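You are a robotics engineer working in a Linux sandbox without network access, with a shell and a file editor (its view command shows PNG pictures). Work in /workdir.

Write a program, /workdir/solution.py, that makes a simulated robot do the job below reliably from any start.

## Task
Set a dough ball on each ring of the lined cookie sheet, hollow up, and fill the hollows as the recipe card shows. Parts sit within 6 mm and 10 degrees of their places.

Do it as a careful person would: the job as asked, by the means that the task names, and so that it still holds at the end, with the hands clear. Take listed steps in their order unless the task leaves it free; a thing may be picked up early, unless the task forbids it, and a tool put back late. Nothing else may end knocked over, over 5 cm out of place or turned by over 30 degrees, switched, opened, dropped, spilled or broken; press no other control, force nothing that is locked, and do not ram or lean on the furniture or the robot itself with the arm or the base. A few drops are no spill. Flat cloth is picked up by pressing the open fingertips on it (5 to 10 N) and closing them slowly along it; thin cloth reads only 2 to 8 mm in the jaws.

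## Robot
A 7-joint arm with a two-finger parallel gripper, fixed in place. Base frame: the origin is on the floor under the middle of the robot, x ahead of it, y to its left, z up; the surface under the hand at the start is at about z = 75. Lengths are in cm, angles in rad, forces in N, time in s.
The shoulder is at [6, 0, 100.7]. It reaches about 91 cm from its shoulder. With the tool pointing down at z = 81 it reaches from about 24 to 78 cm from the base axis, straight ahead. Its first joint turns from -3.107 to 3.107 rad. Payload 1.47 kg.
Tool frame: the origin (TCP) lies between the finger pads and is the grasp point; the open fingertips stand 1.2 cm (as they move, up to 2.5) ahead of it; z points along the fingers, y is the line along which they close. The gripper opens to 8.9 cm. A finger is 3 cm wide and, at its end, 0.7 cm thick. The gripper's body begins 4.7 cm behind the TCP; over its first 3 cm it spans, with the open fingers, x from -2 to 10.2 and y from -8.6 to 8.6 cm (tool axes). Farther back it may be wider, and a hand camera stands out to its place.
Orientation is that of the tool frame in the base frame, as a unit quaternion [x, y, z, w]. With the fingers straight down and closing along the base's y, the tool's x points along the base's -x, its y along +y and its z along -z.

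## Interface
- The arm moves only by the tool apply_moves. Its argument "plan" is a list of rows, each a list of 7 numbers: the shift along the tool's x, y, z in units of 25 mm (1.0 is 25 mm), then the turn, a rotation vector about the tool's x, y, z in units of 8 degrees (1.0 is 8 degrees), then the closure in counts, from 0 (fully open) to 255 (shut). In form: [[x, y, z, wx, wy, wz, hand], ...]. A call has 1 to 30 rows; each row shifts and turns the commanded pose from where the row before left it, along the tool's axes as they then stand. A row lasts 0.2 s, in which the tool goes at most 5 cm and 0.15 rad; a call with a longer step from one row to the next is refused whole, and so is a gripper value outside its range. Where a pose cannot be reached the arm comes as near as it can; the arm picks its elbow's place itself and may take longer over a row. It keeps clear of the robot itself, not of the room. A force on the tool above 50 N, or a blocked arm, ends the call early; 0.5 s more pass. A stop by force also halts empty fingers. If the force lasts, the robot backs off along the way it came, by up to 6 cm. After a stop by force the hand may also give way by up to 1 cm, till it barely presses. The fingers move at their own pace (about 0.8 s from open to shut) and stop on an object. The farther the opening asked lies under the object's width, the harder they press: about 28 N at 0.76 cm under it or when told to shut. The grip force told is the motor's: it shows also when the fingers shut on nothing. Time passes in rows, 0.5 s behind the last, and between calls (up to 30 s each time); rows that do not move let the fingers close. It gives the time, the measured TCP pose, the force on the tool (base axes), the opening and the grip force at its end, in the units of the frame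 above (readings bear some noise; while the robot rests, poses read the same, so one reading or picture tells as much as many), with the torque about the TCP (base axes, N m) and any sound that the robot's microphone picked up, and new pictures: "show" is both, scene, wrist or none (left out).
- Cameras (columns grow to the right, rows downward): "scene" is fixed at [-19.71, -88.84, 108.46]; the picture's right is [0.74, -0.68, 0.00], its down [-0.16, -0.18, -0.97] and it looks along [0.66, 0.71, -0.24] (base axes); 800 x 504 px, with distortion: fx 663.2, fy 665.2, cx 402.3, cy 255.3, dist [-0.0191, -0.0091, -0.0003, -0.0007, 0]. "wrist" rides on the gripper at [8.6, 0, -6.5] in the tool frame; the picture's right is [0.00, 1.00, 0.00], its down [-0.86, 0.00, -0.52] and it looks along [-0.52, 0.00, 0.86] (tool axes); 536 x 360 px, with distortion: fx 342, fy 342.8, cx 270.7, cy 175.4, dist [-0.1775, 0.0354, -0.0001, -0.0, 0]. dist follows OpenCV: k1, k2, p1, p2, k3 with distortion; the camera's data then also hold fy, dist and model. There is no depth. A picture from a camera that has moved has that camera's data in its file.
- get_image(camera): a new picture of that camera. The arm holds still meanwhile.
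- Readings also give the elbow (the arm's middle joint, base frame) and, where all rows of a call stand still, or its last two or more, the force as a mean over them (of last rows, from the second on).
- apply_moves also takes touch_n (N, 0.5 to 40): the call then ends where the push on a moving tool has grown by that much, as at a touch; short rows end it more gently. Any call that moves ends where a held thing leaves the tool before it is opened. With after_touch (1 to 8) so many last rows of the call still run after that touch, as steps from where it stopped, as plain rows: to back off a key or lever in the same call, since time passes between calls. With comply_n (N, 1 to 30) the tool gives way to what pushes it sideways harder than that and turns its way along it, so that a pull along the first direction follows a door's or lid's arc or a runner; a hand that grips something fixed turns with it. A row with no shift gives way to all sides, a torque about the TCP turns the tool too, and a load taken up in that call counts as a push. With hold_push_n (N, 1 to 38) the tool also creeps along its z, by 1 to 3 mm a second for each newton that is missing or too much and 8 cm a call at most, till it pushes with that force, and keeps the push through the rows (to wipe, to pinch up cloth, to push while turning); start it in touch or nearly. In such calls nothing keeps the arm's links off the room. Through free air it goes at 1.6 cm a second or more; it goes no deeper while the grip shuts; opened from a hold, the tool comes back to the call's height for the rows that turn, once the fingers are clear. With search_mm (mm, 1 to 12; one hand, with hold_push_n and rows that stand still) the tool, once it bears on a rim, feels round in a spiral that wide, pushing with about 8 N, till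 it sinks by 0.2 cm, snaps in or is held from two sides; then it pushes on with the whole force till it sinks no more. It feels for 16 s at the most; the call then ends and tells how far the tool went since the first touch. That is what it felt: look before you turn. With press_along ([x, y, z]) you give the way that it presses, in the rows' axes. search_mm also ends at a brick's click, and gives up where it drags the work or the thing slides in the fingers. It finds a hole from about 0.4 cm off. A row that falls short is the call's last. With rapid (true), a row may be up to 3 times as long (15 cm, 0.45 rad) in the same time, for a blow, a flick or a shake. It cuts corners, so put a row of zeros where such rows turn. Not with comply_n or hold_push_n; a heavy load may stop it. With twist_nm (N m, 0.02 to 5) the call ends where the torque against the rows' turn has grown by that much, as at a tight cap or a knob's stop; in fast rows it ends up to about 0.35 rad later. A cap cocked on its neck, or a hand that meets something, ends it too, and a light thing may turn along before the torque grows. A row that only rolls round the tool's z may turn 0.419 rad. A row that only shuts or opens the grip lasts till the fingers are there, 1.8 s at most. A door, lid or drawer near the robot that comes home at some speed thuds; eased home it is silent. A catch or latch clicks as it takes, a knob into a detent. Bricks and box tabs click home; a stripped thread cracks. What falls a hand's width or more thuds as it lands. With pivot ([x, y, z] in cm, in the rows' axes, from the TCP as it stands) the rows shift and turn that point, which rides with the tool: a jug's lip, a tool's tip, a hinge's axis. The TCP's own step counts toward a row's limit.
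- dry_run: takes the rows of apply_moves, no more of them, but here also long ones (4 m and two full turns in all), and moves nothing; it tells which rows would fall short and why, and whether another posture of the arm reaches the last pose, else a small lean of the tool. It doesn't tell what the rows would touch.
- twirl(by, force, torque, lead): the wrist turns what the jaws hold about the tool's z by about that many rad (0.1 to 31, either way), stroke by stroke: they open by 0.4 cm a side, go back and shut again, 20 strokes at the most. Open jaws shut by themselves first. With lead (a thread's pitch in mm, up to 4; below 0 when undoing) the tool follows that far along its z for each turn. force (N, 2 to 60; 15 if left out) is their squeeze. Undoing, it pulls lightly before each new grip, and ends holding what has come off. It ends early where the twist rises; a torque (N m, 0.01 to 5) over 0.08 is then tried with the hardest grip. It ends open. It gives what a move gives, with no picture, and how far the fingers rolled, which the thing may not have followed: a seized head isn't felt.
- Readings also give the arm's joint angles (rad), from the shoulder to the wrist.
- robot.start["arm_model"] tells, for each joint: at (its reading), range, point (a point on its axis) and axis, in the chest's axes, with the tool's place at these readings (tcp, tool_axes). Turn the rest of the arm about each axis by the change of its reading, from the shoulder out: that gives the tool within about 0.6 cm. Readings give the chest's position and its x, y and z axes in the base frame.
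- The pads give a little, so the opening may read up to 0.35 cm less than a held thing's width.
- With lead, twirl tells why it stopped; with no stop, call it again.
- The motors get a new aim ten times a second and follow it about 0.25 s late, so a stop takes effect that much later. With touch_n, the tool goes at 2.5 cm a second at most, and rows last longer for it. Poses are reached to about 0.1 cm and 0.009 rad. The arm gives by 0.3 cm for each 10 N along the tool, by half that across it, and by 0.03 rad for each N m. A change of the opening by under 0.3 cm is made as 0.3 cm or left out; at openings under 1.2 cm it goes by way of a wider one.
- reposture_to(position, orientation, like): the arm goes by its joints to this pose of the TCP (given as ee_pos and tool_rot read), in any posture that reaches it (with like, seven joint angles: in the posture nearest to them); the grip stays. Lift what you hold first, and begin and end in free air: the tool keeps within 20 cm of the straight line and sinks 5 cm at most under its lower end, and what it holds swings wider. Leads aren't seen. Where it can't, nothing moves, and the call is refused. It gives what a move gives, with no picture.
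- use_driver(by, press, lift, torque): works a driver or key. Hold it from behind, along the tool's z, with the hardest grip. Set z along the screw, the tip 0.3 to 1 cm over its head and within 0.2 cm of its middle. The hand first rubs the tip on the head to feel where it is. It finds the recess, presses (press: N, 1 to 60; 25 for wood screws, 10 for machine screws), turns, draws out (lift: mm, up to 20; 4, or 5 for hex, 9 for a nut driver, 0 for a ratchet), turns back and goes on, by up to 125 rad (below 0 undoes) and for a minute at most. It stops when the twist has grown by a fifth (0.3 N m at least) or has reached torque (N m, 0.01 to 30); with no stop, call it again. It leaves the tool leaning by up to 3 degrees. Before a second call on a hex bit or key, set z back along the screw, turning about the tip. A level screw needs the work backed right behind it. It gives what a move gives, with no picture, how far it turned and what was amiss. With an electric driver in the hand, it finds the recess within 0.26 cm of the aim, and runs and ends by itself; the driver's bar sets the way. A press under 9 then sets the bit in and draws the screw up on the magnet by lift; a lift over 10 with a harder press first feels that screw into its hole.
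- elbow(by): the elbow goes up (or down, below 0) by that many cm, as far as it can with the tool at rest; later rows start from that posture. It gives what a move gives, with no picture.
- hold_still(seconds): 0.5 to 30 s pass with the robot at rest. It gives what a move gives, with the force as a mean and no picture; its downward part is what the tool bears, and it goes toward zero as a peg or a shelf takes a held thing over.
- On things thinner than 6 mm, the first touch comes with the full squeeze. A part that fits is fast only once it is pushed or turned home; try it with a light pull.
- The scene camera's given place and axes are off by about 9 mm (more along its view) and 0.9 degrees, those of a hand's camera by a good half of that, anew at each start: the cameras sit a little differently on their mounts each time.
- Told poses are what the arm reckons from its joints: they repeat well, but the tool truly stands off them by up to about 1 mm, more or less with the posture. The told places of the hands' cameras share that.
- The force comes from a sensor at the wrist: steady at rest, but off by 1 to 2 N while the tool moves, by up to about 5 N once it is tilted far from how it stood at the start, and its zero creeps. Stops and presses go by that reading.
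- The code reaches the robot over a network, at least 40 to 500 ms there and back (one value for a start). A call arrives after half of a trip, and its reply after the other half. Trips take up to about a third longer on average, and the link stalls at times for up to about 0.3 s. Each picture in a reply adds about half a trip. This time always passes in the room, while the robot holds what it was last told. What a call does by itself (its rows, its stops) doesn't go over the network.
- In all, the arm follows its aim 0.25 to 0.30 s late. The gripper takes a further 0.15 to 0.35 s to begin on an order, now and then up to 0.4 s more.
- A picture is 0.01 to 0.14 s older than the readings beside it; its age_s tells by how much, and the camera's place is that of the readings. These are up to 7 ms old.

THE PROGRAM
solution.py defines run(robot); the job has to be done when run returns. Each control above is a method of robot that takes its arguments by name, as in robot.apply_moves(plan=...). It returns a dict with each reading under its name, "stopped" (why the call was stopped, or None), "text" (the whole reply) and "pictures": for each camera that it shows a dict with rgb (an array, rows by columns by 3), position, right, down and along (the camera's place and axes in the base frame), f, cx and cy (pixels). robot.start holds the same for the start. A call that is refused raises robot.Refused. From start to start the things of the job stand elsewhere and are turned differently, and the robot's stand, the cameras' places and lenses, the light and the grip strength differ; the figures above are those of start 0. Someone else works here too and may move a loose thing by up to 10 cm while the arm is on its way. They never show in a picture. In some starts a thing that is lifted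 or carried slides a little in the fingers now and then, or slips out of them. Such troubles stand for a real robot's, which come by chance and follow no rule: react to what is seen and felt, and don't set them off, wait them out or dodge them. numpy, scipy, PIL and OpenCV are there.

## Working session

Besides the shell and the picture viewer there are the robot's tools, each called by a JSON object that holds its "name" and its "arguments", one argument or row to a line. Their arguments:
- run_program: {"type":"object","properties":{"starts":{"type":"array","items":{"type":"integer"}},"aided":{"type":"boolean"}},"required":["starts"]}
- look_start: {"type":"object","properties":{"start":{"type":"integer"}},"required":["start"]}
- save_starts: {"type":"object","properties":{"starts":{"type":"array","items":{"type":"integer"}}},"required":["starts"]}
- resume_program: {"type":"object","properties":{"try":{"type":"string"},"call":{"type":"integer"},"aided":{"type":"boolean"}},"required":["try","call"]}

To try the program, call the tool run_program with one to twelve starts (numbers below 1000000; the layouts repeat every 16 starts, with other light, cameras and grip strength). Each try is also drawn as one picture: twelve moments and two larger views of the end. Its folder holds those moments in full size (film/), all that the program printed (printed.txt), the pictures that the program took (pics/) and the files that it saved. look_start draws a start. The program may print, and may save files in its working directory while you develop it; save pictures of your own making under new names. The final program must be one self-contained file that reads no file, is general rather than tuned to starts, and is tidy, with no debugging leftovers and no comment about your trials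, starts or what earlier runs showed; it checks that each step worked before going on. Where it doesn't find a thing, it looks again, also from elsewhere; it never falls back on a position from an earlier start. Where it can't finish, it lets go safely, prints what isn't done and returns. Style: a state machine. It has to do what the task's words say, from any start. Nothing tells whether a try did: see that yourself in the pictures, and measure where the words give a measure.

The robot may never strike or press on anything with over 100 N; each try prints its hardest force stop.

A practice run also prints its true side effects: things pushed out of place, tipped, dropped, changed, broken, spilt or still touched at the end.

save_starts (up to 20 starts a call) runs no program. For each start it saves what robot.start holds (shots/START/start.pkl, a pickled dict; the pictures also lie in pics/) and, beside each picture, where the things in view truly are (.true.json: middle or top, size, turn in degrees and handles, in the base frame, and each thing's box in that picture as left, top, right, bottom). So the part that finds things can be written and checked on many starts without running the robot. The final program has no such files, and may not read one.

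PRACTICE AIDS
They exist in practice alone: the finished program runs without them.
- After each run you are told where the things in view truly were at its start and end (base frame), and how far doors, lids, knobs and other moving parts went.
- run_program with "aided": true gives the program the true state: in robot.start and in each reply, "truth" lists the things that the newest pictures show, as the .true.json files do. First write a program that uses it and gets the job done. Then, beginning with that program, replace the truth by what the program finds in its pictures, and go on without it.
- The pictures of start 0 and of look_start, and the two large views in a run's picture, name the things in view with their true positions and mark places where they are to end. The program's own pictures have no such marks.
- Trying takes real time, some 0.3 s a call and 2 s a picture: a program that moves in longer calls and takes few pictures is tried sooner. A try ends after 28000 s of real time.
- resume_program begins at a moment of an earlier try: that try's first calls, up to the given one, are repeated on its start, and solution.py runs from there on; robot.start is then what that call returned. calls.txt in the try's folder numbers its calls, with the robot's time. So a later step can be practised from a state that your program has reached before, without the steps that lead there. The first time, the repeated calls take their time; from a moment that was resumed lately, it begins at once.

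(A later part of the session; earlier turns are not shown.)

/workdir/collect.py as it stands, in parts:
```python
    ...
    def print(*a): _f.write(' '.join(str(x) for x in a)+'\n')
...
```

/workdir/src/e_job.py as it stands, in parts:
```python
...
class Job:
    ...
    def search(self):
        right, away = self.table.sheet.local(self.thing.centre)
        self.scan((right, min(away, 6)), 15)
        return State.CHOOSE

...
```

```bash
cd /workdir && grep -n "" runs/008_start2/dbg.txt | sed -n '/#188 /,/#262 /p' | cut -c1-175; cat runs/008_start2/calls.txt | sed -n 190,197p | cut -c1-300
```

```text
138:#188 t=376 APPROACH -> GRASP (0.1s) dough ball [ 8.89 44.11 77.2 ] uv [-44.31 -11.11] tilt 0 goal [-7.4  6.4] off 40.85 err [-0.11  0.01  0.  ] tilt 0 | swing -5.90 lean 0
139:     #189 apply 5 ee [ 8.84 44.05 82.17] F [1.0, -0.3, 0.1] gap 5.73 sq 0.0  
140:     #190 apply 17 ee [ 8.84 44.06 78.96] F [0.6, 0.0, 0.4] gap 5.73 sq 0.1  
141:     #191 apply 1 ee [ 8.84 44.06 78.99] F [0.6, -0.1, 0.9] gap 4.06 sq 1.8  
142:     #192 apply 1 ee [ 8.84 44.06 78.99] F [0.5, -0.1, 0.0] gap 4.33 sq 0.2  
143:     #193 apply 1 ee [ 8.82 44.09 79.03] F [0.4, -0.8, 3.1] gap 3.43 sq 11.3  
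144:#193 t=387 GRASP -> CARRY (0.0s) 
145:     #194 apply 6 ee [ 8.79 44.04 79.28] F [0.3, -0.4, 0.0] gap 4.1 sq 1.2 stopped in row 1: the held thing left the tool; the commanded pose is  
146:#194 t=388 CARRY -> CARRY (0.0s)  | swing -5.74 lean 0.00 gap 5.7 offs [0.   0.   1.76] cost 0.03
147:     #195 apply 6 ee [ 8.77 44.02 82.28] F [0.3, -0.4, 0.1] gap 4.21 sq 0.0 stopped in row 6: the held thing left the tool; the commanded pose is  
148:     #196 apply 1 ee [ 8.77 44.03 82.28] F [0.0, -0.3, 0.0] gap 3.82 sq 0.1  
149:#196 t=390 CARRY -> SEARCH (0.0s)  | swing -5.74 lean 0.00 gap 5.7 offs [0.   0.   1.76] cost 0.03
150:#207 t=416 SEARCH -> CHOOSE (1.5s) d(3.7,0.1,76.60) d(7.3,-6.4,76.60) d(-3.8,0.0,76.60) d(-7.5,-6.5,76.60) d(11.1,0.0,76.60) d(-0.1,6.4,76.60) d(0.0,-6.3,76.60) d(7.4,6.4,
151:#209 t=420 APPROACH -> GRASP (0.1s) dough ball [ 8.79 44.03 77.2 ] uv [-44.32 -11.24] tilt 0 goal [-7.4  6.4] off 40.92 err [-0.11  0.03  0.  ] tilt 0 | swing -4.70 lean 0
152:     #210 apply 5 ee [ 8.87 44.02 82.13] F [0.7, -0.1, 0.0] gap 5.69 sq 0.1  
153:     #211 apply 16 ee [ 8.86 44.07 78.98] F [0.8, -0.1, 0.0] gap 5.69 sq 0.1  
154:     #212 apply 1 ee [ 8.85 44.06 79.  ] F [0.5, -0.1, 0.2] gap 4.91 sq 0.1 stopped in row 1: the held thing left the tool; the commanded pose is  
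155:     #213 apply 1 ee [ 8.86 44.06 79.03] F [0.6, -0.6, 0.4] gap 4.06 sq 2.0  
156:     #214 apply 1 ee [ 8.86 44.06 79.03] F [0.6, -0.1, 0.0] gap 4.33 sq 0.1  
157:     #215 apply 1 ee [ 8.86 44.08 79.02] F [0.7, -0.8, -0.1] gap 3.78 sq 0.1  
158:     #216 apply 1 ee [ 8.86 44.06 79.02] F [0.9, -0.2, 0.4] gap 4.21 sq 0.2  
159:     #217 apply 1 ee [ 8.86 44.06 79.09] F [0.3, -1.1, 3.1] gap 3.43 sq 12.5  
160:#217 t=436 GRASP -> CARRY (0.0s) 
161:     #218 apply 6 ee [ 8.86 44.   79.39] F [0.6, -0.1, 0.1] gap 4.02 sq 6.3 stopped in row 1: the held thing left the tool; the commanded pose is  
162:#218 t=436 CARRY -> CARRY (0.0s)  | swing -5.74 lean 0.00 gap 5.7 offs [0.   0.   1.76] cost 0.08
163:     #219 apply 5 ee [ 8.84 44.04 82.27] F [0.6, -0.1, 0.1] gap 3.24 sq 0.0 stopped in row 5: the held thing left the tool; the commanded pose is  
164:     #220 apply 1 ee [ 8.85 44.04 82.27] F [0.8, -0.1, 0.1] gap 2.92 sq 0.1  
165:#220 t=439 CARRY -> SEARCH (0.0s)  | swing -5.74 lean 0.00 gap 5.7 offs [0.   0.   1.76] cost 0.08
166:#231 t=463 SEARCH -> CHOOSE (1.4s) d(3.7,0.1,76.60) d(7.3,-6.4,76.60) d(-3.8,0.0,76.60) d(-7.5,-6.5,76.60) d(11.1,0.0,76.60) d(-0.1,6.4,76.60) d(0.0,-6.3,76.60) d(7.4,6.4,
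167:#233 t=467 APPROACH -> GRASP (0.1s) dough ball [ 8.73 43.86 77.2 ] uv [-44.24 -11.4 ] tilt 0 goal [-7.4  6.4] off 40.92 err [-0.07  0.06  0.  ] tilt 0 | swing -4.70 lean 0
168:     #234 apply 5 ee [ 8.68 43.83 82.11] F [0.7, -0.3, 0.0] gap 5.77 sq 0.1  
169:     #235 apply 16 ee [ 8.72 43.84 78.92] F [0.6, -0.4, -0.1] gap 5.77 sq 0.0  
170:     #236 apply 1 ee [ 8.72 43.84 78.95] F [0.7, -0.4, 0.8] gap 3.98 sq 2.0  
171:     #237 apply 1 ee [ 8.72 43.84 78.95] F [0.7, -0.3, -0.1] gap 4.37 sq 0.0  
172:     #238 apply 1 ee [ 8.72 43.84 78.97] F [0.9, -0.1, 0.4] gap 3.39 sq 10.9  
173:#238 t=478 GRASP -> CARRY (0.0s) 
174:     #239 apply 6 ee [ 8.72 43.81 79.39] F [0.6, -0.1, 0.1] gap 4.06 sq 0.9 stopped in row 1: the held thing left the tool; the commanded pose is  
175:#239 t=479 CARRY -> CARRY (0.0s)  | swing -5.74 lean 0.00 gap 5.7 offs [0.   0.   1.76] cost 0.08
176:     #240 apply 5 ee [ 8.69 43.76 82.32] F [1.0, -0.1, -0.2] gap 4.1 sq 0.0 stopped in row 5: the held thing left the tool; the commanded pose is  
177:     #241 apply 1 ee [ 8.69 43.75 82.3 ] F [0.9, -0.1, -0.4] gap 3.78 sq 0.2  
178:#241 t=482 CARRY -> SEARCH (0.0s)  | swing -5.74 lean 0.00 gap 5.7 offs [0.   0.   1.76] cost 0.08
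179:#252 t=506 SEARCH -> CHOOSE (1.5s) d(3.7,0.1,76.60) d(7.3,-6.4,76.60) d(-3.8,0.0,76.60) d(-7.5,-6.5,76.60) d(11.1,0.0,76.60) d(-0.1,6.4,76.60) d(0.0,-6.3,76.60) d(7.4,6.4,
180:#254 t=510 APPROACH -> GRASP (0.1s) dough ball [ 8.54 43.84 77.2 ] uv [-44.36 -11.55] tilt 0 goal [-7.4  6.4] off 41.09 err [-0.06  0.04  0.  ] tilt 0 | swing -4.70 lean 0
181:     #255 apply 5 ee [ 8.56 43.84 82.15] F [0.8, -0.2, 0.0] gap 5.77 sq 0.1  
182:     #256 apply 16 ee [ 8.59 43.82 78.99] F [0.9, -0.2, 0.0] gap 5.77 sq 0.1  
183:     #257 apply 1 ee [ 8.58 43.81 79.  ] F [1.0, -0.7, 0.3] gap 4.06 sq 1.3  
184:     #258 apply 1 ee [ 8.58 43.81 79.  ] F [0.7, -0.4, 0.1] gap 4.33 sq 0.0  
185:     #259 apply 1 ee [ 8.58 43.81 79.03] F [0.9, -0.7, 0.5] gap 3.86 sq 2.6  
186:#259 t=520 GRASP -> CARRY (0.0s) 
187:     #260 apply 6 ee [ 8.53 43.83 82.3 ] F [1.1, -0.7, -0.2] gap 3.82 sq 2.0  
188:     #261 apply 27 ee [47.35 30.5  82.15] F [0.9, -0.6, 0.1] gap 3.82 sq 3.0  
189:#262 t=528 CARRY -> SET_DOWN (0.1s)  | swing -5.74 lean 0.00 gap 5.7 offs [0.   0.   1.76] cost 0.08
190 382.0 s apply_moves
191 383.3 s apply_moves
192 384.7 s apply_moves
193 386.9 s apply_moves
194 387.5 s apply_moves
195 389.5 s apply_moves
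196 390.4 s apply_moves
197 397.0 s apply_moves
```

```bash
cd /workdir && cat > grasps.py <<'E'
import sys,glob,re
for r in sorted(glob.glob('runs/%s_*'%sys.argv[1])):
    L=open(r+'/dbg.txt').read().splitlines(); out=[]
    kind=None
    for i,l in enumerate(L):
        m=re.search(r'APPROACH -> GRASP \S+ (\w)',l)
        if m: kind=m.group(1); st=i
        if 'GRASP -> CARRY' in l:
            g=re.search(r'gap (\S+) sq (\S+)',L[i-1]); n=sum('apply 1 ' in x for x in L[st:i])
            j=i+1; ev=''
            while j<len(L) and not re.search(r'CARRY -> (SET_DOWN|SEARCH)',L[j]):
                if 'left the tool' in L[j]: ev+='s'
                j+=1
            if j<len(L) and 'SEARCH' in L[j]: ev+='X'
            out.append('%s%s/%s%s%s'%(kind,g.group(1),g.group(2),'(%d)'%n if n>1 else '',':'+ev if ev else ''))
    print(r,' '.join(out))
E
python grasps.py 008; python grasps.py 007;  python grasps.py 006
```

```text
runs/008_start10 d3.64/2.2(7) d3.87/2.7(3) d3.77/4.3(5) d3.8/2.8(5) d3.93/2.1(3) d4.0/2.2 d3.77/3.7(5) d3.87/2.4(3) d4.08/2.1 d4.0/2.2 w1.61/4.6(3) h1.51/5.1(5) w1.61/5.2(5) h1.51/4.7(5) c1.64/4.3(5) c1.61/3.7(6) h1.56/3.4(3) h1.61/4.7(3) w1.61/4.4(3) w1.61/4.1(3)
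runs/008_start11 d3.92/2.8(3) d3.8/3.6(6) d4.0/2.3(2) d4.0/2.8 d3.96/3.2(3) d3.88/2.8(3) d3.84/2.6(5) d3.92/2.7(3) d3.88/3.0(2) d3.92/2.3(3) w1.6/4.4(3) h1.52/4.7(5) w1.64/2.7 h1.56/17.4(3) c1.68/3.5(3) c1.68/3.4(3) h1.68/2.8 w1.64/4.4(3) h1.6/5.4(5) w1.56/4.4(5)
runs/008_start2 d3.86/2.5(5) d4.06/2.7 d3.78/4.0(5) d3.98/2.2 d4.02/2.4 d3.94/2.5(5) d4.02/2.1 d3.98/2.3 d3.43/11.3(3):ssX d3.43/12.5(6):ssX d3.39/10.9(3):ssX d3.86/2.6(3) d3.74/3.2(5) w1.6/3.1(3) h1.56/3.2(3) w1.64/2.8:s h1.52/3.8(5) c1.68/3.4(3) c1.68/3.1(3) h1.56/7.1(3) w1.64/3.4(3) h1.56/2.8(3) w1.64/3.6(3)
runs/008_start5 d3.84/13.5:sX d3.95/2.8 d4.03/2.5 d3.89/16.7:s d4.03/2.5 d3.92/2.5 d4.03/2.5 d3.92/7.6:sX d4.03/2.2:sX d3.89/2.1(5) d3.67/18.2:sX d3.95/4.0:sX d3.92/2.2(3) d4.0/2.5 d3.84/18.6:sX d4.09/2.5 d4.0/2.2 w1.65/2.7 h1.6/3.3(3) w1.6/4.5(3) h1.57/10.2(3) c1.6/11.7(3):sX c1.32/2.0(9) c1.23/1.6(9) h1.57/4.5(5) w1.71/4.2 h1.51/5.4(5) w1.6/5.0(3) c1.4/3.1(7)
runs/008_start6 d3.82/2.9(9) d3.82/3.2(10) d3.64/21.2(4):ssX d3.92/2.7 d3.92/3.2(4) d3.92/2.6(3) d4.0/2.2 d3.92/3.3(5) d4.0/2.1(2) d3.92/2.5 d4.03/2.9 d3.96/3.5 w1.58/3.7(3) h1.51/4.9(5) w1.51/28.1(3):s h1.55/10.7(3) c1.58/21.6:s c1.22/1.3(10) c1.69/3.8(3) h1.51/5.1(5) h1.55/3.5(3) w1.58/4.8(3)
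runs/008_start7 d3.98/2.6(3) d3.94/3.1(3) d3.82/3.2(5) d3.94/3.0(3) d3.94/2.2(3) d3.94/2.5(3) d3.98/2.3(3) d3.94/2.4(3) d3.78/3.2(5) d3.82/3.5(5) w1.64/4.2(3) w1.64/4.1(3) h1.52/3.8(5) h1.6/3.4(5) c1.72/3.8(3) c1.68/2.8(3) c1.64/16.3:ssX c1.6/3.9(5) h1.56/3.3(5) h1.6/4.0(3) w1.56/3.9(5) w1.83/5.9
runs/008_start8 d3.57/13.2:s d4.05/2.3 d3.87/3.4(3):sX d3.93/2.8(5) d4.08/2.3 d4.05/2.1 d3.93/6.9:sX d3.63/13.9:sX d3.69/17.8(3):sX d3.96/2.3 d3.93/2.7(3) d3.96/6.6:sX d3.93/2.9(4) d4.08/3.9 d3.87/3.2(3):sX d3.93/2.3(3) w1.92/8.8 h1.59/3.9(3) h1.56/4.2(5) w1.65/3.6(3) c1.59/3.6(5) c1.65/7.5(4) h1.68/3.2 w1.56/4.2(5) w1.59/4.0(3) h1.59/3.5(3)
runs/008_start9 d3.81/4.4(5):sX d3.75/4.1(5) d3.93/6.6:sX d3.96/2.3(3) d3.81/5.4(3):sX d3.99/2.2(2) d3.87/3.3:ssX d3.99/2.3(2) d3.75/4.0(3) d4.05/2.2 d3.84/2.3(3) d3.57/13.0(3):sX d3.81/3.8(6) d3.87/2.9(3):sX d3.81/3.1(6) d3.81/3.6(5) d3.84/2.7(4):sX d3.87/2.5(4) w1.65/3.9(2) h1.56/7.7(3) w1.59/19.5:sX w1.56/3.3(5) h1.59/2.7(3) c1.68/2.9(3) c1.56/12.2(3):sX c1.44/3.5(11) h1.59/3.6(5) w1.77/3.3 h1.59/3.7(3) w1.56/7.2(3)
runs/007_start1 d3.84/3.0 d3.84/2.8 d3.84/3.1 d3.84/3.1 d3.84/2.4 d3.84/2.2 d3.84/2.5 d3.89/3.1 d3.84/3.5 d3.84/2.9 w1.52/2.2 h1.52/2.8 w1.56/2.5(2) h1.47/4.2(3) c1.68/2.9 c1.68/2.3 h1.56/2.2 h1.61/3.1 w1.56/2.7 w1.61/2.9
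runs/007_start2 d3.86/2.8 d3.82/3.7 d3.82/3.2 d3.82/3.8 d3.78/3.0 d3.82/3.3 d3.71/2.1:s d3.82/3.2(5) d3.78/2.5 d3.82/4.4
runs/007_start3 d3.88/3.9 d3.88/3.1 d3.84/2.6 d3.88/2.9 d3.88/3.7 d3.84/3.8 d3.88/3.5 d3.88/3.6 d3.88/3.1 d3.88/3.4 d3.91/3.9 w1.9/5.5(3) h1.6/3.1 w1.56/4.6(3) h1.56/3.3 c1.77/3.9 c1.73/2.3 h1.6/2.9 w1.56/4.3(3) h1.6/2.7 w1.53/4.6(3)
runs/007_start4 d3.89/4.3 d3.89/3.3 d3.92/4.7 d3.89/3.2 d3.92/3.4 d3.83/4.0 d3.89/4.2 d3.89/3.5 d3.92/3.4 d3.83/4.3 d3.92/3.5 w1.6/3.1 h1.51/4.9(3) w1.57/2.6 h1.6/2.6 c1.64/4.1(3) c1.67/2.3 h1.57/2.6 w1.64/3.6 h1.57/2.2 w1.6/3.7
runs/006_start0 d3.67/4.0(2) d3.94/2.5 d3.91/2.7 d3.91/1.8 d3.91/1.9 d3.91/1.5 d3.91/1.9 d3.91/1.5 d3.88/2.3 d3.91/1.9 d3.91/3.1 w1.63/8.2(3) h1.56/6.0(3) w1.6/1.3(2):X w1.56/7.1(3) w1.6/8.5(3)
```

```bash
cd /workdir && cat > solution.py <<'E'
import numpy as np
def run(robot):
    def go(gap, rows=1, tag='', dz=0):
        c=float(np.clip(255*(1-gap/8.9),0,255))
        r=robot.apply_moves(plan=[[0,0,dz/2.5,0,0,0,c]]*rows,show='none')
        print(tag,'ask',gap,'t',r['clock'],'ee',r['ee_pos'],'F',r['contact_force'],'gap',r['finger_gap'],'sq',r['finger_force'],(r['stopped'] or '')[:50]); return r
    r=go(3.95); print(r['text'])
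    go(4.32)
    r=go(3.82); print(r['text'])
    for i in range(10): go(3.82,tag='hold')
    r=robot.get_image(camera='wrist')
    for i in range(3): go(3.82,tag='hold')
    go(4.5)
    for g in (4.2,3.9,3.6):
        go(g)
        for i in range(3): go(g,tag='hold')
E
```

```text
(no output)
```

{"name": "resume_program", "arguments": {
  "try": "008_start2",
  "call": 190,
  "aided": true
}}

```text
start 2: the program ran to its end; ended at 412 s after 30 calls; force stops 0; side effects: tp ball0 is still touched; picture: runs/009_start2/film.png
truly, at the start (base frame, cm): lined cookie sheet middle [48.1, 20.5, 75.7], turned -45.0 degrees; thumbprint dough ball middle [9.0, 44.1, 77.2], turned -132.0 degrees; thumbprint dough ball middle [14.9, 39.6, 77.2], turned 2.0 degrees; thumbprint dough ball middle [19.8, 34.8, 77.2], turned 49.0 degrees; thumbprint dough ball middle [11.7, 53.8, 76.7], turned -62.0 degrees; thumbprint dough ball middle [21.3, 26.5, 76.7], turned 130.0 degrees; thumbprint dough ball middle [19.8, 44.5, 77.2], turned -170.0 degrees; thumbprint dough ball middle [36.0, 38.7, 77.2], turned 0.0 degrees; thumbprint dough ball middle [23.2, 53.3, 77.2], turned -108.0 degrees; thumbprint dough ball middle [25.5, 38.5, 77.2], turned 57.0 degrees; thumbprint dough ball middle [30.6, 49.1, 76.9], turned -20.0 degrees; hazelnut middle [62.6, 4.3, 76.6], turned -122.0 degrees; candied cherry middle [75.7, -11.6, 75.8], turned 46.0 degrees; white chocolate drop middle [60.6, -4.7, 76.6], turned -45.0 degrees; white chocolate drop middle [76.3, -5.2, 76.6], turned 126.0 degrees; hazelnut middle [67.6, 1.8, 76.6], turned -117.0 degrees
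truly, at the end (base frame, cm): lined cookie sheet middle [48.1, 20.5, 75.7], turned -45.0 degrees; thumbprint dough ball middle [8.9, 44.1, 77.2], turned -129.0 degrees; thumbprint dough ball middle [45.4, 23.2, 76.6], turned 1.0 degrees; thumbprint dough ball middle [50.7, 17.9, 76.6], turned 49.0 degrees; thumbprint dough ball middle [11.6, 53.8, 76.6], turned -62.0 degrees; thumbprint dough ball middle [57.8, 19.7, 76.6], turned 81.0 degrees; thumbprint dough ball middle [52.6, 25.1, 76.6], turned 62.0 degrees; thumbprint dough ball middle [55.9, 12.6, 76.6], turned 17.0 degrees; thumbprint dough ball middle [38.2, 21.2, 76.6], turned -138.0 degrees; thumbprint dough ball middle [48.8, 10.8, 76.6], turned 39.0 degrees; thumbprint dough ball middle [43.7, 16.0, 76.6], turned 159.0 degrees; hazelnut middle [62.6, 4.3, 76.6], turned -122.0 degrees; candied cherry middle [75.7, -11.6, 75.8], turned 46.0 degrees; white chocolate drop middle [60.6, -4.7, 76.6], turned -45.0 degrees; white chocolate drop middle [76.3, -5.2, 76.6], turned 126.0 degrees; hazelnut middle [67.6, 1.8, 76.6], turned -117.0 degrees
.08, 0.04]
finger_gap: 3.86
finger_force: 6.7
joint angles: [0.913, 0.258, 0.583, 2.347, -0.26, 0.59, 2.948]
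elbow: [10.91, 11.0, 127.91]
joints allow a turn about the tool's z of: [0.175, -6.283]
chest position: [-0.01, -0.02, 100.69]
chest axes: [[1.0, 0.0, 0.0], [0.0, 1.0, 0.0001], [0.0, -0.0001, 1.0]]
hold ask 3.82 t 387.0 ee [8.93, 44.06, 79.0] F [0.7, 0.0, 0.2] gap 3.74 sq 17.1 stopped in row 1: the held thing left the tool; th
hold ask 3.82 t 387.9 ee [8.91, 44.07, 78.99] F [0.7, 0.0, 0.2] gap 3.94 sq 1.9 
hold ask 3.82 t 388.8 ee [8.91, 44.07, 78.99] F [0.6, -0.1, 0.2] gap 3.94 sq 2.1 
hold ask 3.82 t 389.6 ee [8.91, 44.07, 78.99] F [0.8, 0.0, 0.2] gap 3.94 sq 2.1 
hold ask 3.82 t 390.5 ee [8.91, 44.07, 78.99] F [0.7, -0.1, 0.2] gap 3.94 sq 2.0 
hold ask 3.82 t 391.4 ee [8.91, 44.07, 78.99] F [0.9, -0.1, 0.0] gap 3.94 sq 2.0 
hold ask 3.82 t 392.3 ee [8.91, 44.07, 78.99] F [0.6, -0.1, -0.1] gap 3.94 sq 2.5 
hold ask 3.82 t 393.1 ee [8.91, 44.07, 78.99] F [0.5, -0.2, 0.0] gap 3.94 sq 2.0 
hold ask 3.82 t 394.0 ee [8.91, 44.07, 78.99] F [0.7, -0.3, 0.1] gap 3.94 sq 1.9 
hold ask 3.82 t 394.9 ee [8.91, 44.07, 78.99] F [0.7, -0.1, -0.1] gap 3.94 sq 1.7 
hold ask 3.82 t 395.9 ee [8.91, 44.07, 78.99] F [0.6, -0.1, 0.2] gap 3.94 sq 2.4 
hold ask 3.82 t 396.8 ee [8.91, 44.07, 78.99] F [0.8, -0.2, 0.0] gap 3.94 sq 3.0 
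hold ask 3.82 t 397.6 ee [8.91, 44.07, 78.99] F [0.6, -0.1, 0.1] gap 3.94 sq 2.3 
 ask 4.5 t 398.7 ee [8.91, 44.07, 78.99] F [0.7, -0.2, 0.0] gap 4.49 sq 0.1 
 ask 4.2 t 400.1 ee [8.91, 44.07, 78.99] F [0.7, -0.2, 0.1] gap 4.25 sq 0.3 
hold ask 4.2 t 401.0 ee [8.91, 44.07, 78.99] F [0.4, 0.0, 0.0] gap 4.25 sq 0.3 
hold ask 4.2 t 401.8 ee [8.91, 44.07, 78.99] F [0.4, -0.1, 0.1] gap 4.25 sq 0.6 
hold ask 4.2 t 402.7 ee [8.91, 44.07, 78.99] F [0.4, -0.2, 0.0] gap 4.25 sq 0.4 
 ask 3.9 t 404.8 ee [8.9, 44.06, 79.02] F [0.5, 0.0, 0.1] gap 4.88 sq 0.7 stopped in row 1: the held thing left the tool; th
hold ask 3.9 t 405.7 ee [8.9, 44.07, 79.05] F [0.5, -0.3, 0.2] gap 3.94 sq 1.9 
hold ask 3.9 t 406.5 ee [8.9, 44.07, 79.05] F [0.5, -0.1, 0.7] gap 3.94 sq 2.5 
hold ask 3.9 t 407.4 ee [8.9, 44.07, 79.05] F [0.5, -0.1, 0.7] gap 3.94 sq 2.4 
 ask 3.6 t 409.2 ee [8.92, 44.07, 79.07] F [0.6, 0.0, 0.0] gap 3.78 sq 3.1 
hold ask 3.6 t 410.1 ee [8.92, 44.07, 79.07] F [0.7, 0.0, 0.2] gap 3.74 sq 4.0 
hold ask 3.6 t 411.0 ee [8.92, 44.07, 79.07] F [0.6, 0.1, 0.2] gap 3.74 sq 3.6 
hold ask 3.6 t 412.0 ee [8.92, 44.07, 79.07] F [0.7, -0.3, 0.1] gap 3.74 sq 3.7
```

```bash
cd /workdir && head -30 runs/009_start2/printed.txt | cut -c1-200; cat > solution.py <<'E'
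import numpy as np
def run(robot):
    f=open('dbg.txt','w',buffering=1)
    def cl(gap): return float(np.clip(255*(1-gap/8.9),0,255))
    def go(gap, rows=1, dz=0):
        r=robot.apply_moves(plan=[[0,0,dz/2.5,0,0,0,cl(gap)]]*rows,show='none')
        return '%.2f/%.1f%s'%(r['finger_gap'],r['finger_force'],'!' if r['stopped'] else '')
    for target in (4.1,4.0,3.9,3.8,3.7,3.6,3.5):
        for k in range(5):
            go(5.0); go(5.0)
            f.write('%.1f: '%target+' '.join(go(target) for _ in range(6))+'\n')
    go(5.7)
E
```

```text
 ask 3.95 t 383.3 ee [8.84, 44.06, 79.0] F [0.7, 0.0, 1.0] gap 4.06 sq 1.9 
clock: 383.3
ee_pos: [8.84, 44.06, 79.0]
tool_rot: [0.811, -0.585, 0.0, -0.002]
contact_force: [0.7, 0.0, 1.0]
mean force: [0.6, -0.04, 0.49]
torque: [-0.01, 0.11, 0.01]
finger_gap: 4.06
finger_force: 1.9
joint angles: [0.913, 0.26, 0.583, 2.347, -0.26, 0.588, 2.948]
elbow: [10.89, 11.11, 127.9]
joints allow a turn about the tool's z of: [0.175, -6.283]
chest position: [-0.01, -0.01, 100.69]
chest axes: [[1.0, 0.0, 0.0], [0.0, 1.0, 0.0], [0.0, 0.0, 1.0]]
 ask 4.32 t 384.7 ee [8.84, 44.06, 79.0] F [0.5, 0.2, 0.3] gap 4.33 sq 0.0 
 ask 3.82 t 385.9 ee [8.85, 44.07, 79.03] F [0.4, -1.0, 3.4] gap 3.86 sq 6.7 
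clock: 385.9
ee_pos: [8.85, 44.07, 79.03]
tool_rot: [0.811, -0.585, 0.0, -0.002]
contact_force: [0.4, -1.0, 3.4]
mean force: [0.52, -0.32, 1.09]
torque: [-0.03, 0.08, 0.04]
finger_gap: 3.86
finger_force: 6.7
joint angles: [0.913, 0.258, 0.583, 2.347, -0.26, 0.59, 2.948]
elbow: [10.91, 11.0, 127.91]
joints allow a turn about the tool's z of: [0.175, -6.283]
chest position: [-0.01, -0.02, 100.69]
chest axes: [[1.0, 0.0, 0.0], [0.0, 1.0, 0.0001], [0.0, -0.0001, 1.0]]
hold ask 3.82 t 387.0 ee [8.93, 44.06, 79.0] F [0.7, 0.0, 0.2] gap 3.74 sq 17.1 stopped in row 1: the held thing left the tool; th
```

{"name": "resume_program", "arguments": {
  "try": "008_start2",
  "call": 190
}}

```text
start 2: the program ran to its end; ended at 673 s after 281 calls; force stops 0; side effects: none; picture: runs/010_start2/film.png
truly, at the start (base frame, cm): lined cookie sheet middle [48.1, 20.5, 75.7], turned -45.0 degrees; thumbprint dough ball middle [9.0, 44.1, 77.2], turned -132.0 degrees; thumbprint dough ball middle [14.9, 39.6, 77.2], turned 2.0 degrees; thumbprint dough ball middle [19.8, 34.8, 77.2], turned 49.0 degrees; thumbprint dough ball middle [11.7, 53.8, 76.7], turned -62.0 degrees; thumbprint dough ball middle [21.3, 26.5, 76.7], turned 130.0 degrees; thumbprint dough ball middle [19.8, 44.5, 77.2], turned -170.0 degrees; thumbprint dough ball middle [36.0, 38.7, 77.2], turned 0.0 degrees; thumbprint dough ball middle [23.2, 53.3, 77.2], turned -108.0 degrees; thumbprint dough ball middle [25.5, 38.5, 77.2], turned 57.0 degrees; thumbprint dough ball middle [30.6, 49.1, 76.9], turned -20.0 degrees; hazelnut middle [62.6, 4.3, 76.6], turned -122.0 degrees; candied cherry middle [75.7, -11.6, 75.8], turned 46.0 degrees; white chocolate drop middle [60.6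, -4.7, 76.6], turned -45.0 degrees; white chocolate drop middle [76.3, -5.2, 76.6], turned 126.0 degrees; hazelnut middle [67.6, 1.8, 76.6], turned -117.0 degrees
truly, at the end (base frame, cm): lined cookie sheet middle [48.1, 20.5, 75.7], turned -45.0 degrees; thumbprint dough ball middle [8.9, 44.1, 77.2], turned -128.0 degrees; thumbprint dough ball middle [45.4, 23.2, 76.6], turned 1.0 degrees; thumbprint dough ball middle [50.7, 17.9, 76.6], turned 49.0 degrees; thumbprint dough ball middle [11.6, 53.9, 76.6], turned -61.0 degrees; thumbprint dough ball middle [57.8, 19.7, 76.6], turned 81.0 degrees; thumbprint dough ball middle [52.6, 25.1, 76.6], turned 62.0 degrees; thumbprint dough ball middle [55.9, 12.6, 76.6], turned 17.0 degrees; thumbprint dough ball middle [38.2, 21.2, 76.6], turned -138.0 degrees; thumbprint dough ball middle [48.8, 10.8, 76.6], turned 39.0 degrees; thumbprint dough ball middle [43.7, 16.0, 76.6], turned 159.0 degrees; hazelnut middle [62.6, 4.3, 76.6], turned -122.0 degrees; candied cherry middle [75.7, -11.6, 75.8], turned 46.0 degrees; white chocolate drop middle [60.6, -4.7, 76.6], turned -45.0 degrees; white chocolate drop middle [76.3, -5.2, 76.6], turned 126.0 degrees; hazelnut middle [67.6, 1.8, 76.6], turned -117.0 degrees
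```

```bash
cd /workdir && cat runs/010_start2/dbg.txt
```

```text
4.1: 4.13/0.4! 4.17/0.7 4.17/1.1 4.17/0.6 4.17/0.6 4.17/1.0
4.1: 4.13/0.8 4.13/0.8 4.13/0.9 4.13/0.8 4.13/1.4 4.13/0.6
4.1: 3.94/15.1 4.13/0.0! 4.17/0.7 4.17/0.4 4.17/1.1 4.17/0.7
4.1: 4.13/1.2 4.13/0.9 4.13/0.6 4.13/1.2 4.13/0.9 4.13/0.9
4.1: 4.13/0.2! 4.17/1.1 4.17/0.3 4.17/1.2 4.17/0.7 4.17/0.3
4.0: 4.06/1.9 4.06/1.0 4.06/1.2 4.06/1.4 4.06/1.7 4.06/1.1
4.0: 4.02/2.1 4.02/1.0 4.02/1.2 4.02/1.4 4.02/1.9 4.02/1.6
4.0: 4.10/1.7 4.06/1.2 4.06/0.7 4.06/1.4 4.06/0.9 4.06/1.0
4.0: 4.06/1.7 4.06/1.7 4.06/1.5 4.06/1.3 4.06/1.0 4.06/1.1
4.0: 4.02/1.6 4.02/2.0 4.02/1.6 4.02/2.0 4.02/1.1 4.02/2.0
3.9: 4.02/2.0 4.02/1.4 4.02/1.5 4.02/2.0 4.02/1.6 4.02/2.1
3.9: 3.98/1.9 3.98/1.8 3.98/1.6 3.98/1.9 3.98/1.8 3.98/1.5
3.9: 3.98/2.1 3.98/1.5 3.98/2.1 3.98/1.5 3.98/1.8 3.98/2.1
3.9: 3.98/2.0 3.98/2.1 3.98/1.7 3.98/1.8 3.98/2.0 3.98/1.5
3.9: 4.88/0.1! 3.98/2.1 3.98/2.0 3.98/2.1 3.98/1.9 3.98/1.6
3.8: 3.78/4.8 4.10/1.3! 4.21/0.1 4.06/5.7! 3.86/1.8 3.86/2.2
3.8: 3.82/2.6 3.82/3.2 3.82/2.4 3.82/2.5 3.82/2.2 3.82/2.2
3.8: 3.78/4.6 4.10/0.1! 4.10/0.0 4.02/8.3! 4.10/0.9! 3.82/2.1
3.8: 3.86/1.2! 3.86/2.6 3.86/2.8 3.86/2.3 3.86/2.1 3.86/1.7
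3.8: 3.86/3.1 3.82/2.1 3.82/2.7 3.82/2.5 3.82/2.8 3.82/2.5
3.7: 3.71/7.3 3.86/3.1! 3.78/3.6 3.74/3.5 3.78/3.6 3.74/2.9
3.7: 3.78/3.4 3.78/3.0 3.78/3.5 3.78/2.9 3.78/3.2 3.78/3.6
3.7: 3.78/4.1 3.78/2.5 3.78/2.2 3.78/2.4 3.78/2.6 3.78/2.7
3.7: 3.78/2.8 3.78/2.7 3.78/3.0 3.78/2.8 3.78/2.7 3.78/2.7
3.7: 3.78/2.6 3.78/3.1 3.78/2.7 3.78/2.7 3.78/3.3 3.78/3.4
3.6: 3.67/4.3 3.74/2.9 3.74/3.4 3.74/3.2 3.74/3.1 3.74/3.8
3.6: 3.71/3.7 3.71/4.4 3.71/3.7 3.71/4.5 3.71/3.9 3.71/3.9
3.6: 3.71/3.8 3.71/3.8 3.71/3.8 3.71/4.2 3.71/3.4 3.71/3.5
3.6: 3.71/3.5 3.71/3.7 3.71/4.4 3.71/4.2 3.71/4.2 3.71/3.7
3.6: 3.71/4.4 3.71/4.0 3.71/3.7 3.71/4.3 3.71/3.7 3.71/3.9
3.5: 3.63/5.4 3.63/4.8 3.63/4.9 3.63/4.3 3.63/4.7 3.63/4.7
3.5: 3.59/7.2 3.67/4.1 3.67/4.4 3.67/4.1 3.67/4.3 3.67/4.3
3.5: 3.63/4.5 3.63/4.3 3.63/4.5 3.63/5.5 3.63/5.0 3.63/4.4
3.5: 3.63/4.8 3.63/5.2 3.63/4.9 3.63/5.3 3.63/5.0 3.63/5.1
3.5: 3.59/7.0 3.67/4.4 3.67/4.0 3.67/4.9 3.67/4.3 3.67/4.4
```

```bash
cd /workdir && grep -n "cherry" runs/008_start5/dbg.txt | cut -c1-170 | head; grep -n "" runs/008_start5/dbg.txt | sed -n '/#420 /,/#429 t/p' | cut -c1-170; cat > solution.py <<'E'
import numpy as np
def run(robot):
    f=open('dbg.txt','w',buffering=1)
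    def cl(gap): return float(np.clip(255*(1-gap/8.9),0,255))
    def go(gap, rows=1, dz=0):
        r=robot.apply_moves(plan=[[0,0,dz/2.5,0,0,0,cl(gap)]]*rows,show='none')
        return '%.2f/%.1f%s'%(r['finger_gap'],r['finger_force'],'!' if r['stopped'] else '')
    for target in (3.95,3.8,3.65,3.5,3.35):
        out=[]
        for k in range(10):
            go(5.7); go(5.7)
            out.append(' '.join(go(target) for _ in range(3)))
        f.write('%.2f: '%target+' | '.join(out)+'\n')
    go(5.7)
    robot.get_image(camera='wrist')
E
```

```text
309:#420 t=806 APPROACH -> GRASP (0.3s) cherry [73.75  1.77 76.59] uv [36.38 -0.16] tilt 0 goal [ 0.  -6.4] off 36.90 err [-0.05 -0.03 -0.01] tilt 0 | swing -4.62 lean 0.
323:#442 t=849 APPROACH -> GRASP (2.0s) cherry [56.54  9.36 75.8 ] uv [18.84 -6.94] tilt 0 goal [ 0.  -6.4] off 18.84 err [ 0.04 -0.04 -0.  ] tilt 0 | swing -4.15 lean 0.
340:#469 t=900 APPROACH -> GRASP (0.3s) cherry [73.89  1.76 76.59] uv [36.49 -0.06] tilt 0 goal [ 0.  -6.4] off 37.03 err [ 0.19 -0.04 -0.01] tilt 0 | swing -4.54 lean 0.
362:#490 t=933 CHECK -> CHOOSE (0.1s) cherry [43.37 23.46 78.  ] uv [-0.45 -6.27] tilt 0 goal [ 0.  -6.4] off 0.46 err [-0.23  0.26 -0.  ] tilt 0
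363:#492 t=937 APPROACH -> GRASP (2.6s) cherry [43.35 23.49 78.  ] uv [-0.48 -6.27] tilt 0 goal [ 0.  -6.4] off 0.49 err [-0.25  0.29 -0.  ] tilt 0 | swing -5.10 lean 0.0
385:#513 t=966 CHECK -> CHOOSE (0.1s) cherry [43.82 22.88 78.  ] uv [ 0.28 -6.36] tilt 0 goal [ 0.  -6.4] off 0.28 err [ 0.12  0.08 -0.  ] tilt 0
458:#598 t=1124 APPROACH -> GRASP (1.7s) cherry [56.45  9.31 75.8 ] uv [18.81 -7.04] tilt 0 goal [-0.   6.5] off 23.18 err [-0.15 -0.19 -0.  ] tilt 0 | swing -4.93 lean 0
478:#617 t=1154 CHECK -> CHOOSE (0.1s) cherry [52.54 32.26 78.  ] uv [-0.17  6.43] tilt 0 goal [-0.   6.5] off 0.14 
483:elbow (104.8, 536, [-2.52, -1.365, 1.953, 0.988, 1.244, 1.232, 2.344]) squeeze {'dough ball': 18.6, 'white drop': 5.0, 'hazelnut': 10.2, 'cherry': 11.7}
309:#420 t=806 APPROACH -> GRASP (0.3s) cherry [73.75  1.77 76.59] uv [36.38 -0.16] tilt 0 goal [ 0.  -6.4] off 36.90 err [-0.05 -0.03 -0.01] tilt 0 | swing -4.62 lean 0.
310:     #421 apply 5 ee [73.78  1.75 81.77] F [0.2, 1.3, 0.3] gap 3.11 sq 0.0  
311:     #422 apply 16 ee [73.73  1.8  78.51] F [0.2, 1.4, 0.7] gap 3.11 sq 0.1  
312:     #423 apply 1 ee [73.74  1.8  78.52] F [0.0, 1.6, 0.3] gap 1.68 sq 1.8  
313:     #424 apply 1 ee [73.74  1.8  78.52] F [0.0, 1.3, 0.7] gap 2.04 sq 0.1  
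314:     #425 apply 1 ee [73.74  1.8  78.52] F [0.0, 1.5, 0.6] gap 1.6 sq 11.7  
315:#425 t=815 GRASP -> CARRY (0.0s) 
316:     #426 apply 7 ee [73.8   1.82 79.8 ] F [0.2, 1.6, 0.3] gap 2.41 sq 1.2 stopped in row 3: the held thing left the tool; the commanded pose is  
317:#426 t=816 CARRY -> CARRY (0.1s)  | swing -5.18 lean 0.00 gap 3.1 offs [0.   0.   2.05] cost 4.89
318:     #427 apply 5 ee [73.78  1.84 82.31] F [-0.2, 1.6, 0.5] gap 1.51 sq 0.0  
319:     #428 apply 1 ee [73.79  1.84 82.33] F [-0.1, 1.1, 0.4] gap 1.23 sq 0.1  
320:     #429 apply 1 ee [73.79  1.85 82.33] F [0.1, 1.5, 0.4] gap 1.23 sq 0.2  
321:#429 t=820 CARRY -> SEARCH (0.1s)  | swing -5.18 lean 0.00 gap 3.1 offs [0.   0.   2.05] cost 4.89
```

{"name": "resume_program", "arguments": {
  "try": "008_start5",
  "call": 69
}}

```text
start 5: the program ran to its end; ended at 405 s after 252 calls; force stops 0; side effects: none; picture: runs/011_start5/film.png
truly, at the start (base frame, cm): lined cookie sheet middle [48.1, 27.6, 75.7], turned -45.0 degrees; thumbprint dough ball middle [33.0, 51.3, 77.2], turned 21.0 degrees; thumbprint dough ball middle [19.8, 41.8, 77.2], turned 49.0 degrees; thumbprint dough ball middle [18.6, 54.3, 77.2], turned 136.0 degrees; thumbprint dough ball middle [24.5, 33.2, 77.2], turned -24.0 degrees; thumbprint dough ball middle [25.9, 57.4, 77.2], turned 149.0 degrees; thumbprint dough ball middle [25.3, 48.2, 77.2], turned -13.0 degrees; thumbprint dough ball middle [20.4, 63.7, 77.2], turned 29.0 degrees; thumbprint dough ball middle [31.7, 43.4, 77.2], turned 41.0 degrees; thumbprint dough ball middle [12.7, 58.6, 77.2], turned 114.0 degrees; hazelnut middle [52.2, 5.1, 75.8], turned 23.0 degrees; candied cherry middle [73.8, 1.8, 76.6], turned -38.0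 degrees; white chocolate drop middle [63.0, 7.6, 76.6], turned 87.0 degrees; white chocolate drop middle [78.5, 8.3, 75.8], turned 123.0 degrees; hazelnut middle [64.1, 13.8, 76.6], turned -171.0 degrees; candied cherry middle [56.5, 9.4, 75.8], turned 165.0 degrees
truly, at the end (base frame, cm): lined cookie sheet middle [48.1, 27.6, 75.7], turned -45.0 degrees; thumbprint dough ball middle [33.0, 51.3, 77.2], turned 21.0 degrees; thumbprint dough ball middle [19.8, 41.8, 77.2], turned 49.0 degrees; thumbprint dough ball middle [18.7, 54.3, 77.2], turned 136.0 degrees; thumbprint dough ball middle [24.6, 33.2, 77.2], turned -21.0 degrees; thumbprint dough ball middle [25.9, 57.4, 77.2], turned 149.0 degrees; thumbprint dough ball middle [25.3, 48.2, 77.2], turned -13.0 degrees; thumbprint dough ball middle [20.4, 63.7, 77.2], turned 29.0 degrees; thumbprint dough ball middle [25.1, 41.6, 77.2], turned 43.0 degrees; hazelnut middle [52.2, 5.1, 75.8], turned 23.0 degrees; candied cherry middle [73.8, 1.8, 76.6], turned -38.0 degrees; white chocolate drop middle [63.0, 7.6, 76.6], turned 87.0 degrees; white chocolate drop middle [78.5, 8.3, 75.8], turned 123.0 degrees; hazelnut middle [64.1, 13.8, 76.6], turned -171.0 degrees; candied cherry middle [56.5, 9.4, 75.8], turned 165.0 degrees; hazelnut middle [65.1, -5.1, 76.6], turned -55.0 degrees
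```

```bash
cd /workdir && cat $(ls -d runs/* | tail -1)/dbg.txt
```

```text
3.95: 3.89/10.9 4.03/2.1! 4.00/1.4 | 4.00/1.5 4.00/1.7 4.00/1.1 | 4.00/1.7! 4.00/1.8 4.00/1.4 | 4.00/1.3! 4.00/1.6 4.00/1.2 | 3.95/1.6 3.95/1.1 3.95/1.8 | 4.00/1.6 4.00/1.6 4.00/1.8 | 4.00/1.7 4.00/1.7 4.00/1.8 | 3.84/11.0 4.00/1.9! 4.00/2.2 | 3.81/12.3 4.00/1.4! 4.00/1.5 | 4.45/1.5! 3.95/1.6 3.95/1.8
3.80: 3.89/2.4 3.89/2.7 3.89/3.1 | 3.84/2.6 3.89/1.7 3.89/2.3 | 3.84/2.7 3.89/3.0 3.89/2.8 | 3.44/16.4 4.00/5.7! 3.89/2.1 | 3.84/2.0 3.84/2.0 3.84/2.3 | 3.81/10.2 3.92/1.7! 3.89/2.4 | 3.84/2.0 3.84/1.6 3.84/2.1 | 4.37/1.7! 3.84/1.6 3.84/1.8 | 4.31/2.2! 3.84/2.2 3.84/1.4 | 3.81/3.5 3.81/2.5 3.81/1.9
3.65: 3.61/6.7 3.95/8.9! 3.72/2.9 | 3.75/2.7 3.75/3.7 3.75/3.0 | 3.75/3.3 3.75/3.4 3.75/3.6 | 3.75/3.0 3.75/3.1 3.75/2.9 | 3.75/2.8 3.75/3.0 3.75/2.7 | 3.75/3.0 3.75/3.0 3.75/2.4 | 3.75/2.9 3.75/3.2 3.75/2.9 | 3.75/3.0 3.75/2.5 3.75/2.8 | 3.75/3.5 3.75/2.7 3.75/3.0 | 3.75/3.2 3.75/2.9 3.75/3.0
3.50: 3.64/5.0 3.64/4.6 3.64/4.6 | 3.67/4.2 3.67/3.6 3.67/3.5 | 3.64/4.8 3.64/4.2 3.64/4.5 | 3.67/4.4 3.67/3.7 3.67/3.8 | 3.64/4.0 3.64/4.7 3.64/4.8 | 3.67/3.9 3.67/3.9 3.67/3.3 | 3.64/3.7 3.64/4.4 3.64/4.2 | 3.67/3.8 3.67/3.5 3.67/4.1 | 3.64/4.9 3.64/4.3 3.64/4.2 | 3.67/3.8 3.67/3.5 3.67/4.0
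3.35: 3.56/6.1 3.56/5.9 3.56/6.1 | 3.56/4.9 3.56/6.4 3.56/6.4 | 3.56/6.1 3.56/5.8 3.56/6.1 | 3.56/5.2 3.56/5.6 3.56/6.1 | 3.56/6.2 3.56/5.8 3.56/6.7 | 3.56/6.1 3.56/6.1 3.56/5.9 | 3.56/5.8 3.56/5.8 3.56/5.7 | 3.56/5.9 3.56/5.5 3.56/5.8 | 3.53/6.7 3.53/6.4 3.53/6.3 | 3.56/5.9 3.56/6.0 3.56/6.3
```

```bash
cd /workdir && grep -n "" runs/008_start5/dbg.txt | sed -n '/#442 t/,/#456 t/p' | cut -c1-150; grep -A14 "GRASP.*cherry" runs/008_start6/dbg.txt | head -24 | cut -c1-150; cat > solution.py <<'E'
import numpy as np
def run(robot):
    f=open('dbg.txt','w',buffering=1)
    def cl(gap): return float(np.clip(255*(1-gap/8.9),0,255))
    def go(gap, rows=1, dz=0):
        r=robot.apply_moves(plan=[[0,0,dz/2.5,0,0,0,cl(gap)]]*rows,show='none')
        return '%.2f/%.1f%s'%(r['finger_gap'],r['finger_force'],'!' if r['stopped'] else '')
    for target in (1.42,1.36,1.48,1.30,1.55):
        out=[]
        for k in range(10):
            go(3.1); go(3.1)
            out.append(' '.join(go(target) for _ in range(3)))
        f.write('%.2f: '%target+' | '.join(out)+'\n')
    go(3.1)
    robot.get_image(camera='wrist')
E
```

```text
323:#442 t=849 APPROACH -> GRASP (2.0s) cherry [56.54  9.36 75.8 ] uv [18.84 -6.94] tilt 0 goal [ 0.  -6.4] off 18.84 err [ 0.04 -0.04 -0.  ] tilt 0 |
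324:     #443 apply 5 ee [56.09  9.92 81.  ] F [0.0, 1.8, 0.5] gap 2.72 sq 0.1  
325:     #444 apply 16 ee [56.09  9.9  77.85] F [-0.4, 1.8, 0.5] gap 2.72 sq 0.1  
326:     #445 apply 1 ee [56.09  9.9  77.84] F [-0.2, 1.8, 0.5] gap 1.68 sq 0.4  
327:     #446 apply 1 ee [56.09  9.91 77.84] F [-0.3, 1.7, 0.7] gap 2.04 sq 0.0  
328:     #447 apply 1 ee [56.09  9.9  77.84] F [-0.3, 1.9, 0.3] gap 1.57 sq 0.0 stopped in row 1: the held thing left the tool; the commanded pose is 
329:     #448 apply 1 ee [56.09  9.91 77.84] F [-0.4, 2.0, 0.4] gap 1.57 sq 0.0  
330:     #449 apply 1 ee [56.09  9.9  77.84] F [-0.1, 1.7, 0.4] gap 1.96 sq 0.1  
331:     #450 apply 1 ee [56.09  9.9  77.84] F [-0.3, 1.9, 0.4] gap 1.43 sq 0.0  
332:     #451 apply 1 ee [56.09  9.9  77.84] F [-0.4, 2.0, 0.5] gap 1.76 sq 0.0  
333:     #452 apply 1 ee [56.09  9.9  77.84] F [-0.1, 1.8, 0.3] gap 1.37 sq 0.0  
334:     #453 apply 1 ee [56.09  9.9  77.84] F [-0.3, 2.1, 0.5] gap 1.76 sq 0.0  
335:     #454 apply 1 ee [56.09  9.9  77.84] F [-0.1, 1.9, 0.5] gap 1.23 sq 0.1  
336:     #455 apply 1 ee [56.09  9.9  77.84] F [-0.4, 2.0, 0.3] gap 2.77 sq 0.0  
337:     #456 apply 7 ee [56.03  9.86 83.86] F [0.0, 1.5, 0.4] gap 2.77 sq 0.0  
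338:#456 t=872 GRASP -> SEARCH (0.0s) 
#341 t=746 APPROACH -> GRASP (0.3s) cherry [ 42.1  -50.8   76.59] uv [25.94 -2.1 ] tilt 0 goal [-0.  -6.4] off 26.33  | swing -4.38 lean 0.00 gap 3.1 
     #342 apply 5 ee [ 42.13 -50.82  81.88] F [0.9, -0.3, 0.0] gap 3.13 sq 0.2  
     #343 apply 17 ee [ 42.08 -50.83  78.62] F [0.7, -0.6, 0.1] gap 3.13 sq 0.1  
     #344 apply 1 ee [ 42.09 -50.81  78.61] F [0.8, -0.5, 0.1] gap 1.58 sq 21.6  
#344 t=755 GRASP -> CARRY (0.0s) 
     #345 apply 7 ee [ 42.08 -50.81  79.09] F [0.7, -0.5, 0.1] gap 1.73 sq 0.4 stopped in row 1: the held thing left the tool; the commanded pose is  
     #346 apply 1 ee [ 42.08 -50.79  79.06] F [0.9, -0.5, 0.0] gap 1.44 sq 2.5  
#346 t=758 CARRY -> CARRY (0.1s)  | swing -4.70 lean 0.00 gap 3.1 offs [0.   0.   2.05] cost 4.98
     #347 apply 6 ee [ 42.1  -50.77  82.29] F [1.0, -0.4, -0.2] gap 1.44 sq 2.6  
     #348 apply 16 ee [ 37.82 -24.85  82.26] F [0.9, -0.6, 0.1] gap 1.44 sq 2.8  
#349 t=764 CARRY -> SET_DOWN (0.1s)  | swing -4.71 lean 0.00 gap 3.1 offs [0.   0.   2.05] cost 4.98
     #350 apply 1 ee [ 37.98 -24.53  82.29] F [0.9, -0.5, 0.0] gap 1.44 sq 3.1  
     #351 apply 4 ee [ 37.97 -24.52  81.22] F [1.1, -0.9, -0.3] gap 1.44 sq 3.0  
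     #352 apply 10 ee [ 38.02 -24.57  80.56] F [0.8, -0.5, 0.0] gap 1.44 sq 2.9 stopped in row 9: the force on the tool changed by as much as was aske
     #353 apply 1 ee [ 38.03 -24.51  80.55] F [0.8, -0.5, 0.0] gap 3.1 sq 0.0  
--
#358 t=780 APPROACH -> GRASP (2.5s) cherry [ 38.06 -24.33  78.  ] uv [-0.53 -6.16] tilt 0 goal [-0.  -6.4] off 0.56  | swing -4.70 lean 0.00 gap 3.1 o
     #359 apply 5 ee [ 38.15 -24.29  83.8 ] F [0.9, -0.5, 0.0] gap 3.1 sq 0.0  
     #360 apply 17 ee [ 38.02 -24.31  80.54] F [0.9, -0.5, 0.0] gap 3.1 sq 0.0  
     #361 apply 1 ee [ 38.02 -24.32  80.56] F [1.0, -0.4, 0.0] gap 1.58 sq 0.1  
     #362 apply 1 ee [ 38.02 -24.32  80.56] F [0.9, -0.5, 0.0] gap 2.02 sq 0.0  
     #363 apply 1 ee [ 38.02 -24.32  80.56] F [0.9, -0.5, 0.0] gap 1.48 sq 0.0  
     #364 apply 1 ee [ 38.02 -24.32  80.56] F [1.0, -0.5, 0.1] gap 1.87 sq 0.0  
     #365 apply 1 ee [ 38.02 -24.32  80.56] F [0.8, -0.5, 0.0] gap 1.44 sq 0.9  
```

{"name": "resume_program", "arguments": {
  "try": "008_start5",
  "call": 422
}}

```text
start 5: the program ran to its end; ended at 1063 s after 252 calls; force stops 0; side effects: tp top1 broken; picture: runs/012_start5/film.png
truly, at the start (base frame, cm): lined cookie sheet middle [48.1, 27.6, 75.7], turned -45.0 degrees; thumbprint dough ball middle [33.0, 51.3, 77.2], turned 21.0 degrees; thumbprint dough ball middle [19.8, 41.8, 77.2], turned 49.0 degrees; thumbprint dough ball middle [18.6, 54.3, 77.2], turned 136.0 degrees; thumbprint dough ball middle [24.5, 33.2, 77.2], turned -24.0 degrees; thumbprint dough ball middle [25.9, 57.4, 77.2], turned 149.0 degrees; thumbprint dough ball middle [25.3, 48.2, 77.2], turned -13.0 degrees; thumbprint dough ball middle [20.4, 63.7, 77.2], turned 29.0 degrees; thumbprint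 dough ball middle [31.7, 43.4, 77.2], turned 41.0 degrees; thumbprint dough ball middle [12.7, 58.6, 77.2], turned 114.0 degrees; hazelnut middle [52.2, 5.1, 75.8], turned 23.0 degrees; candied cherry middle [73.8, 1.8, 76.6], turned -38.0 degrees; white chocolate drop middle [63.0, 7.6, 76.6], turned 87.0 degrees; white chocolate drop middle [78.5, 8.3, 75.8], turned 123.0 degrees; hazelnut middle [64.1, 13.8, 76.6], turned -171.0 degrees; candied cherry middle [56.5, 9.4, 75.8], turned 165.0 degrees
truly, at the end (base frame, cm): lined cookie sheet middle [48.1, 27.6, 75.7], turned -45.0 degrees; thumbprint dough ball middle [48.8, 17.8, 76.6], turned 4.0 degrees; thumbprint dough ball middle [52.6, 32.2, 76.6], turned 26.0 degrees; thumbprint dough ball middle [55.9, 19.8, 76.6], turned -19.0 degrees; thumbprint dough ball middle [43.6, 23.1, 76.6], turned -149.0 degrees; thumbprint dough ball middle [38.3, 28.3, 76.6], turned -3.0 degrees; thumbprint dough ball middle [57.9, 26.8, 76.6], turned -41.0 degrees; hazelnut middle [52.2, 5.1, 75.8], turned 23.0 degrees; candied cherry middle [73.7, 1.8, 76.6], turned -41.0 degrees; white chocolate drop middle [78.5, 8.3, 75.8], turned 123.0 degrees; hazelnut middle [48.8, 17.8, 78.0], turned -173.0 degrees; candied cherry middle [56.5, 9.4, 75.8], turned 165.0 degrees; white chocolate drop middle [68.2, 7.4, 76.6], turned -178.0 degrees; white chocolate drop middle [57.8, 26.8, 78.0], turned 131.0 degrees; hazelnut middle [60.6, -1.6, 76.6], turned 66.0 degrees; topping platter middle [66.1, 3.2, 75.4], turned -45.0 degrees
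```

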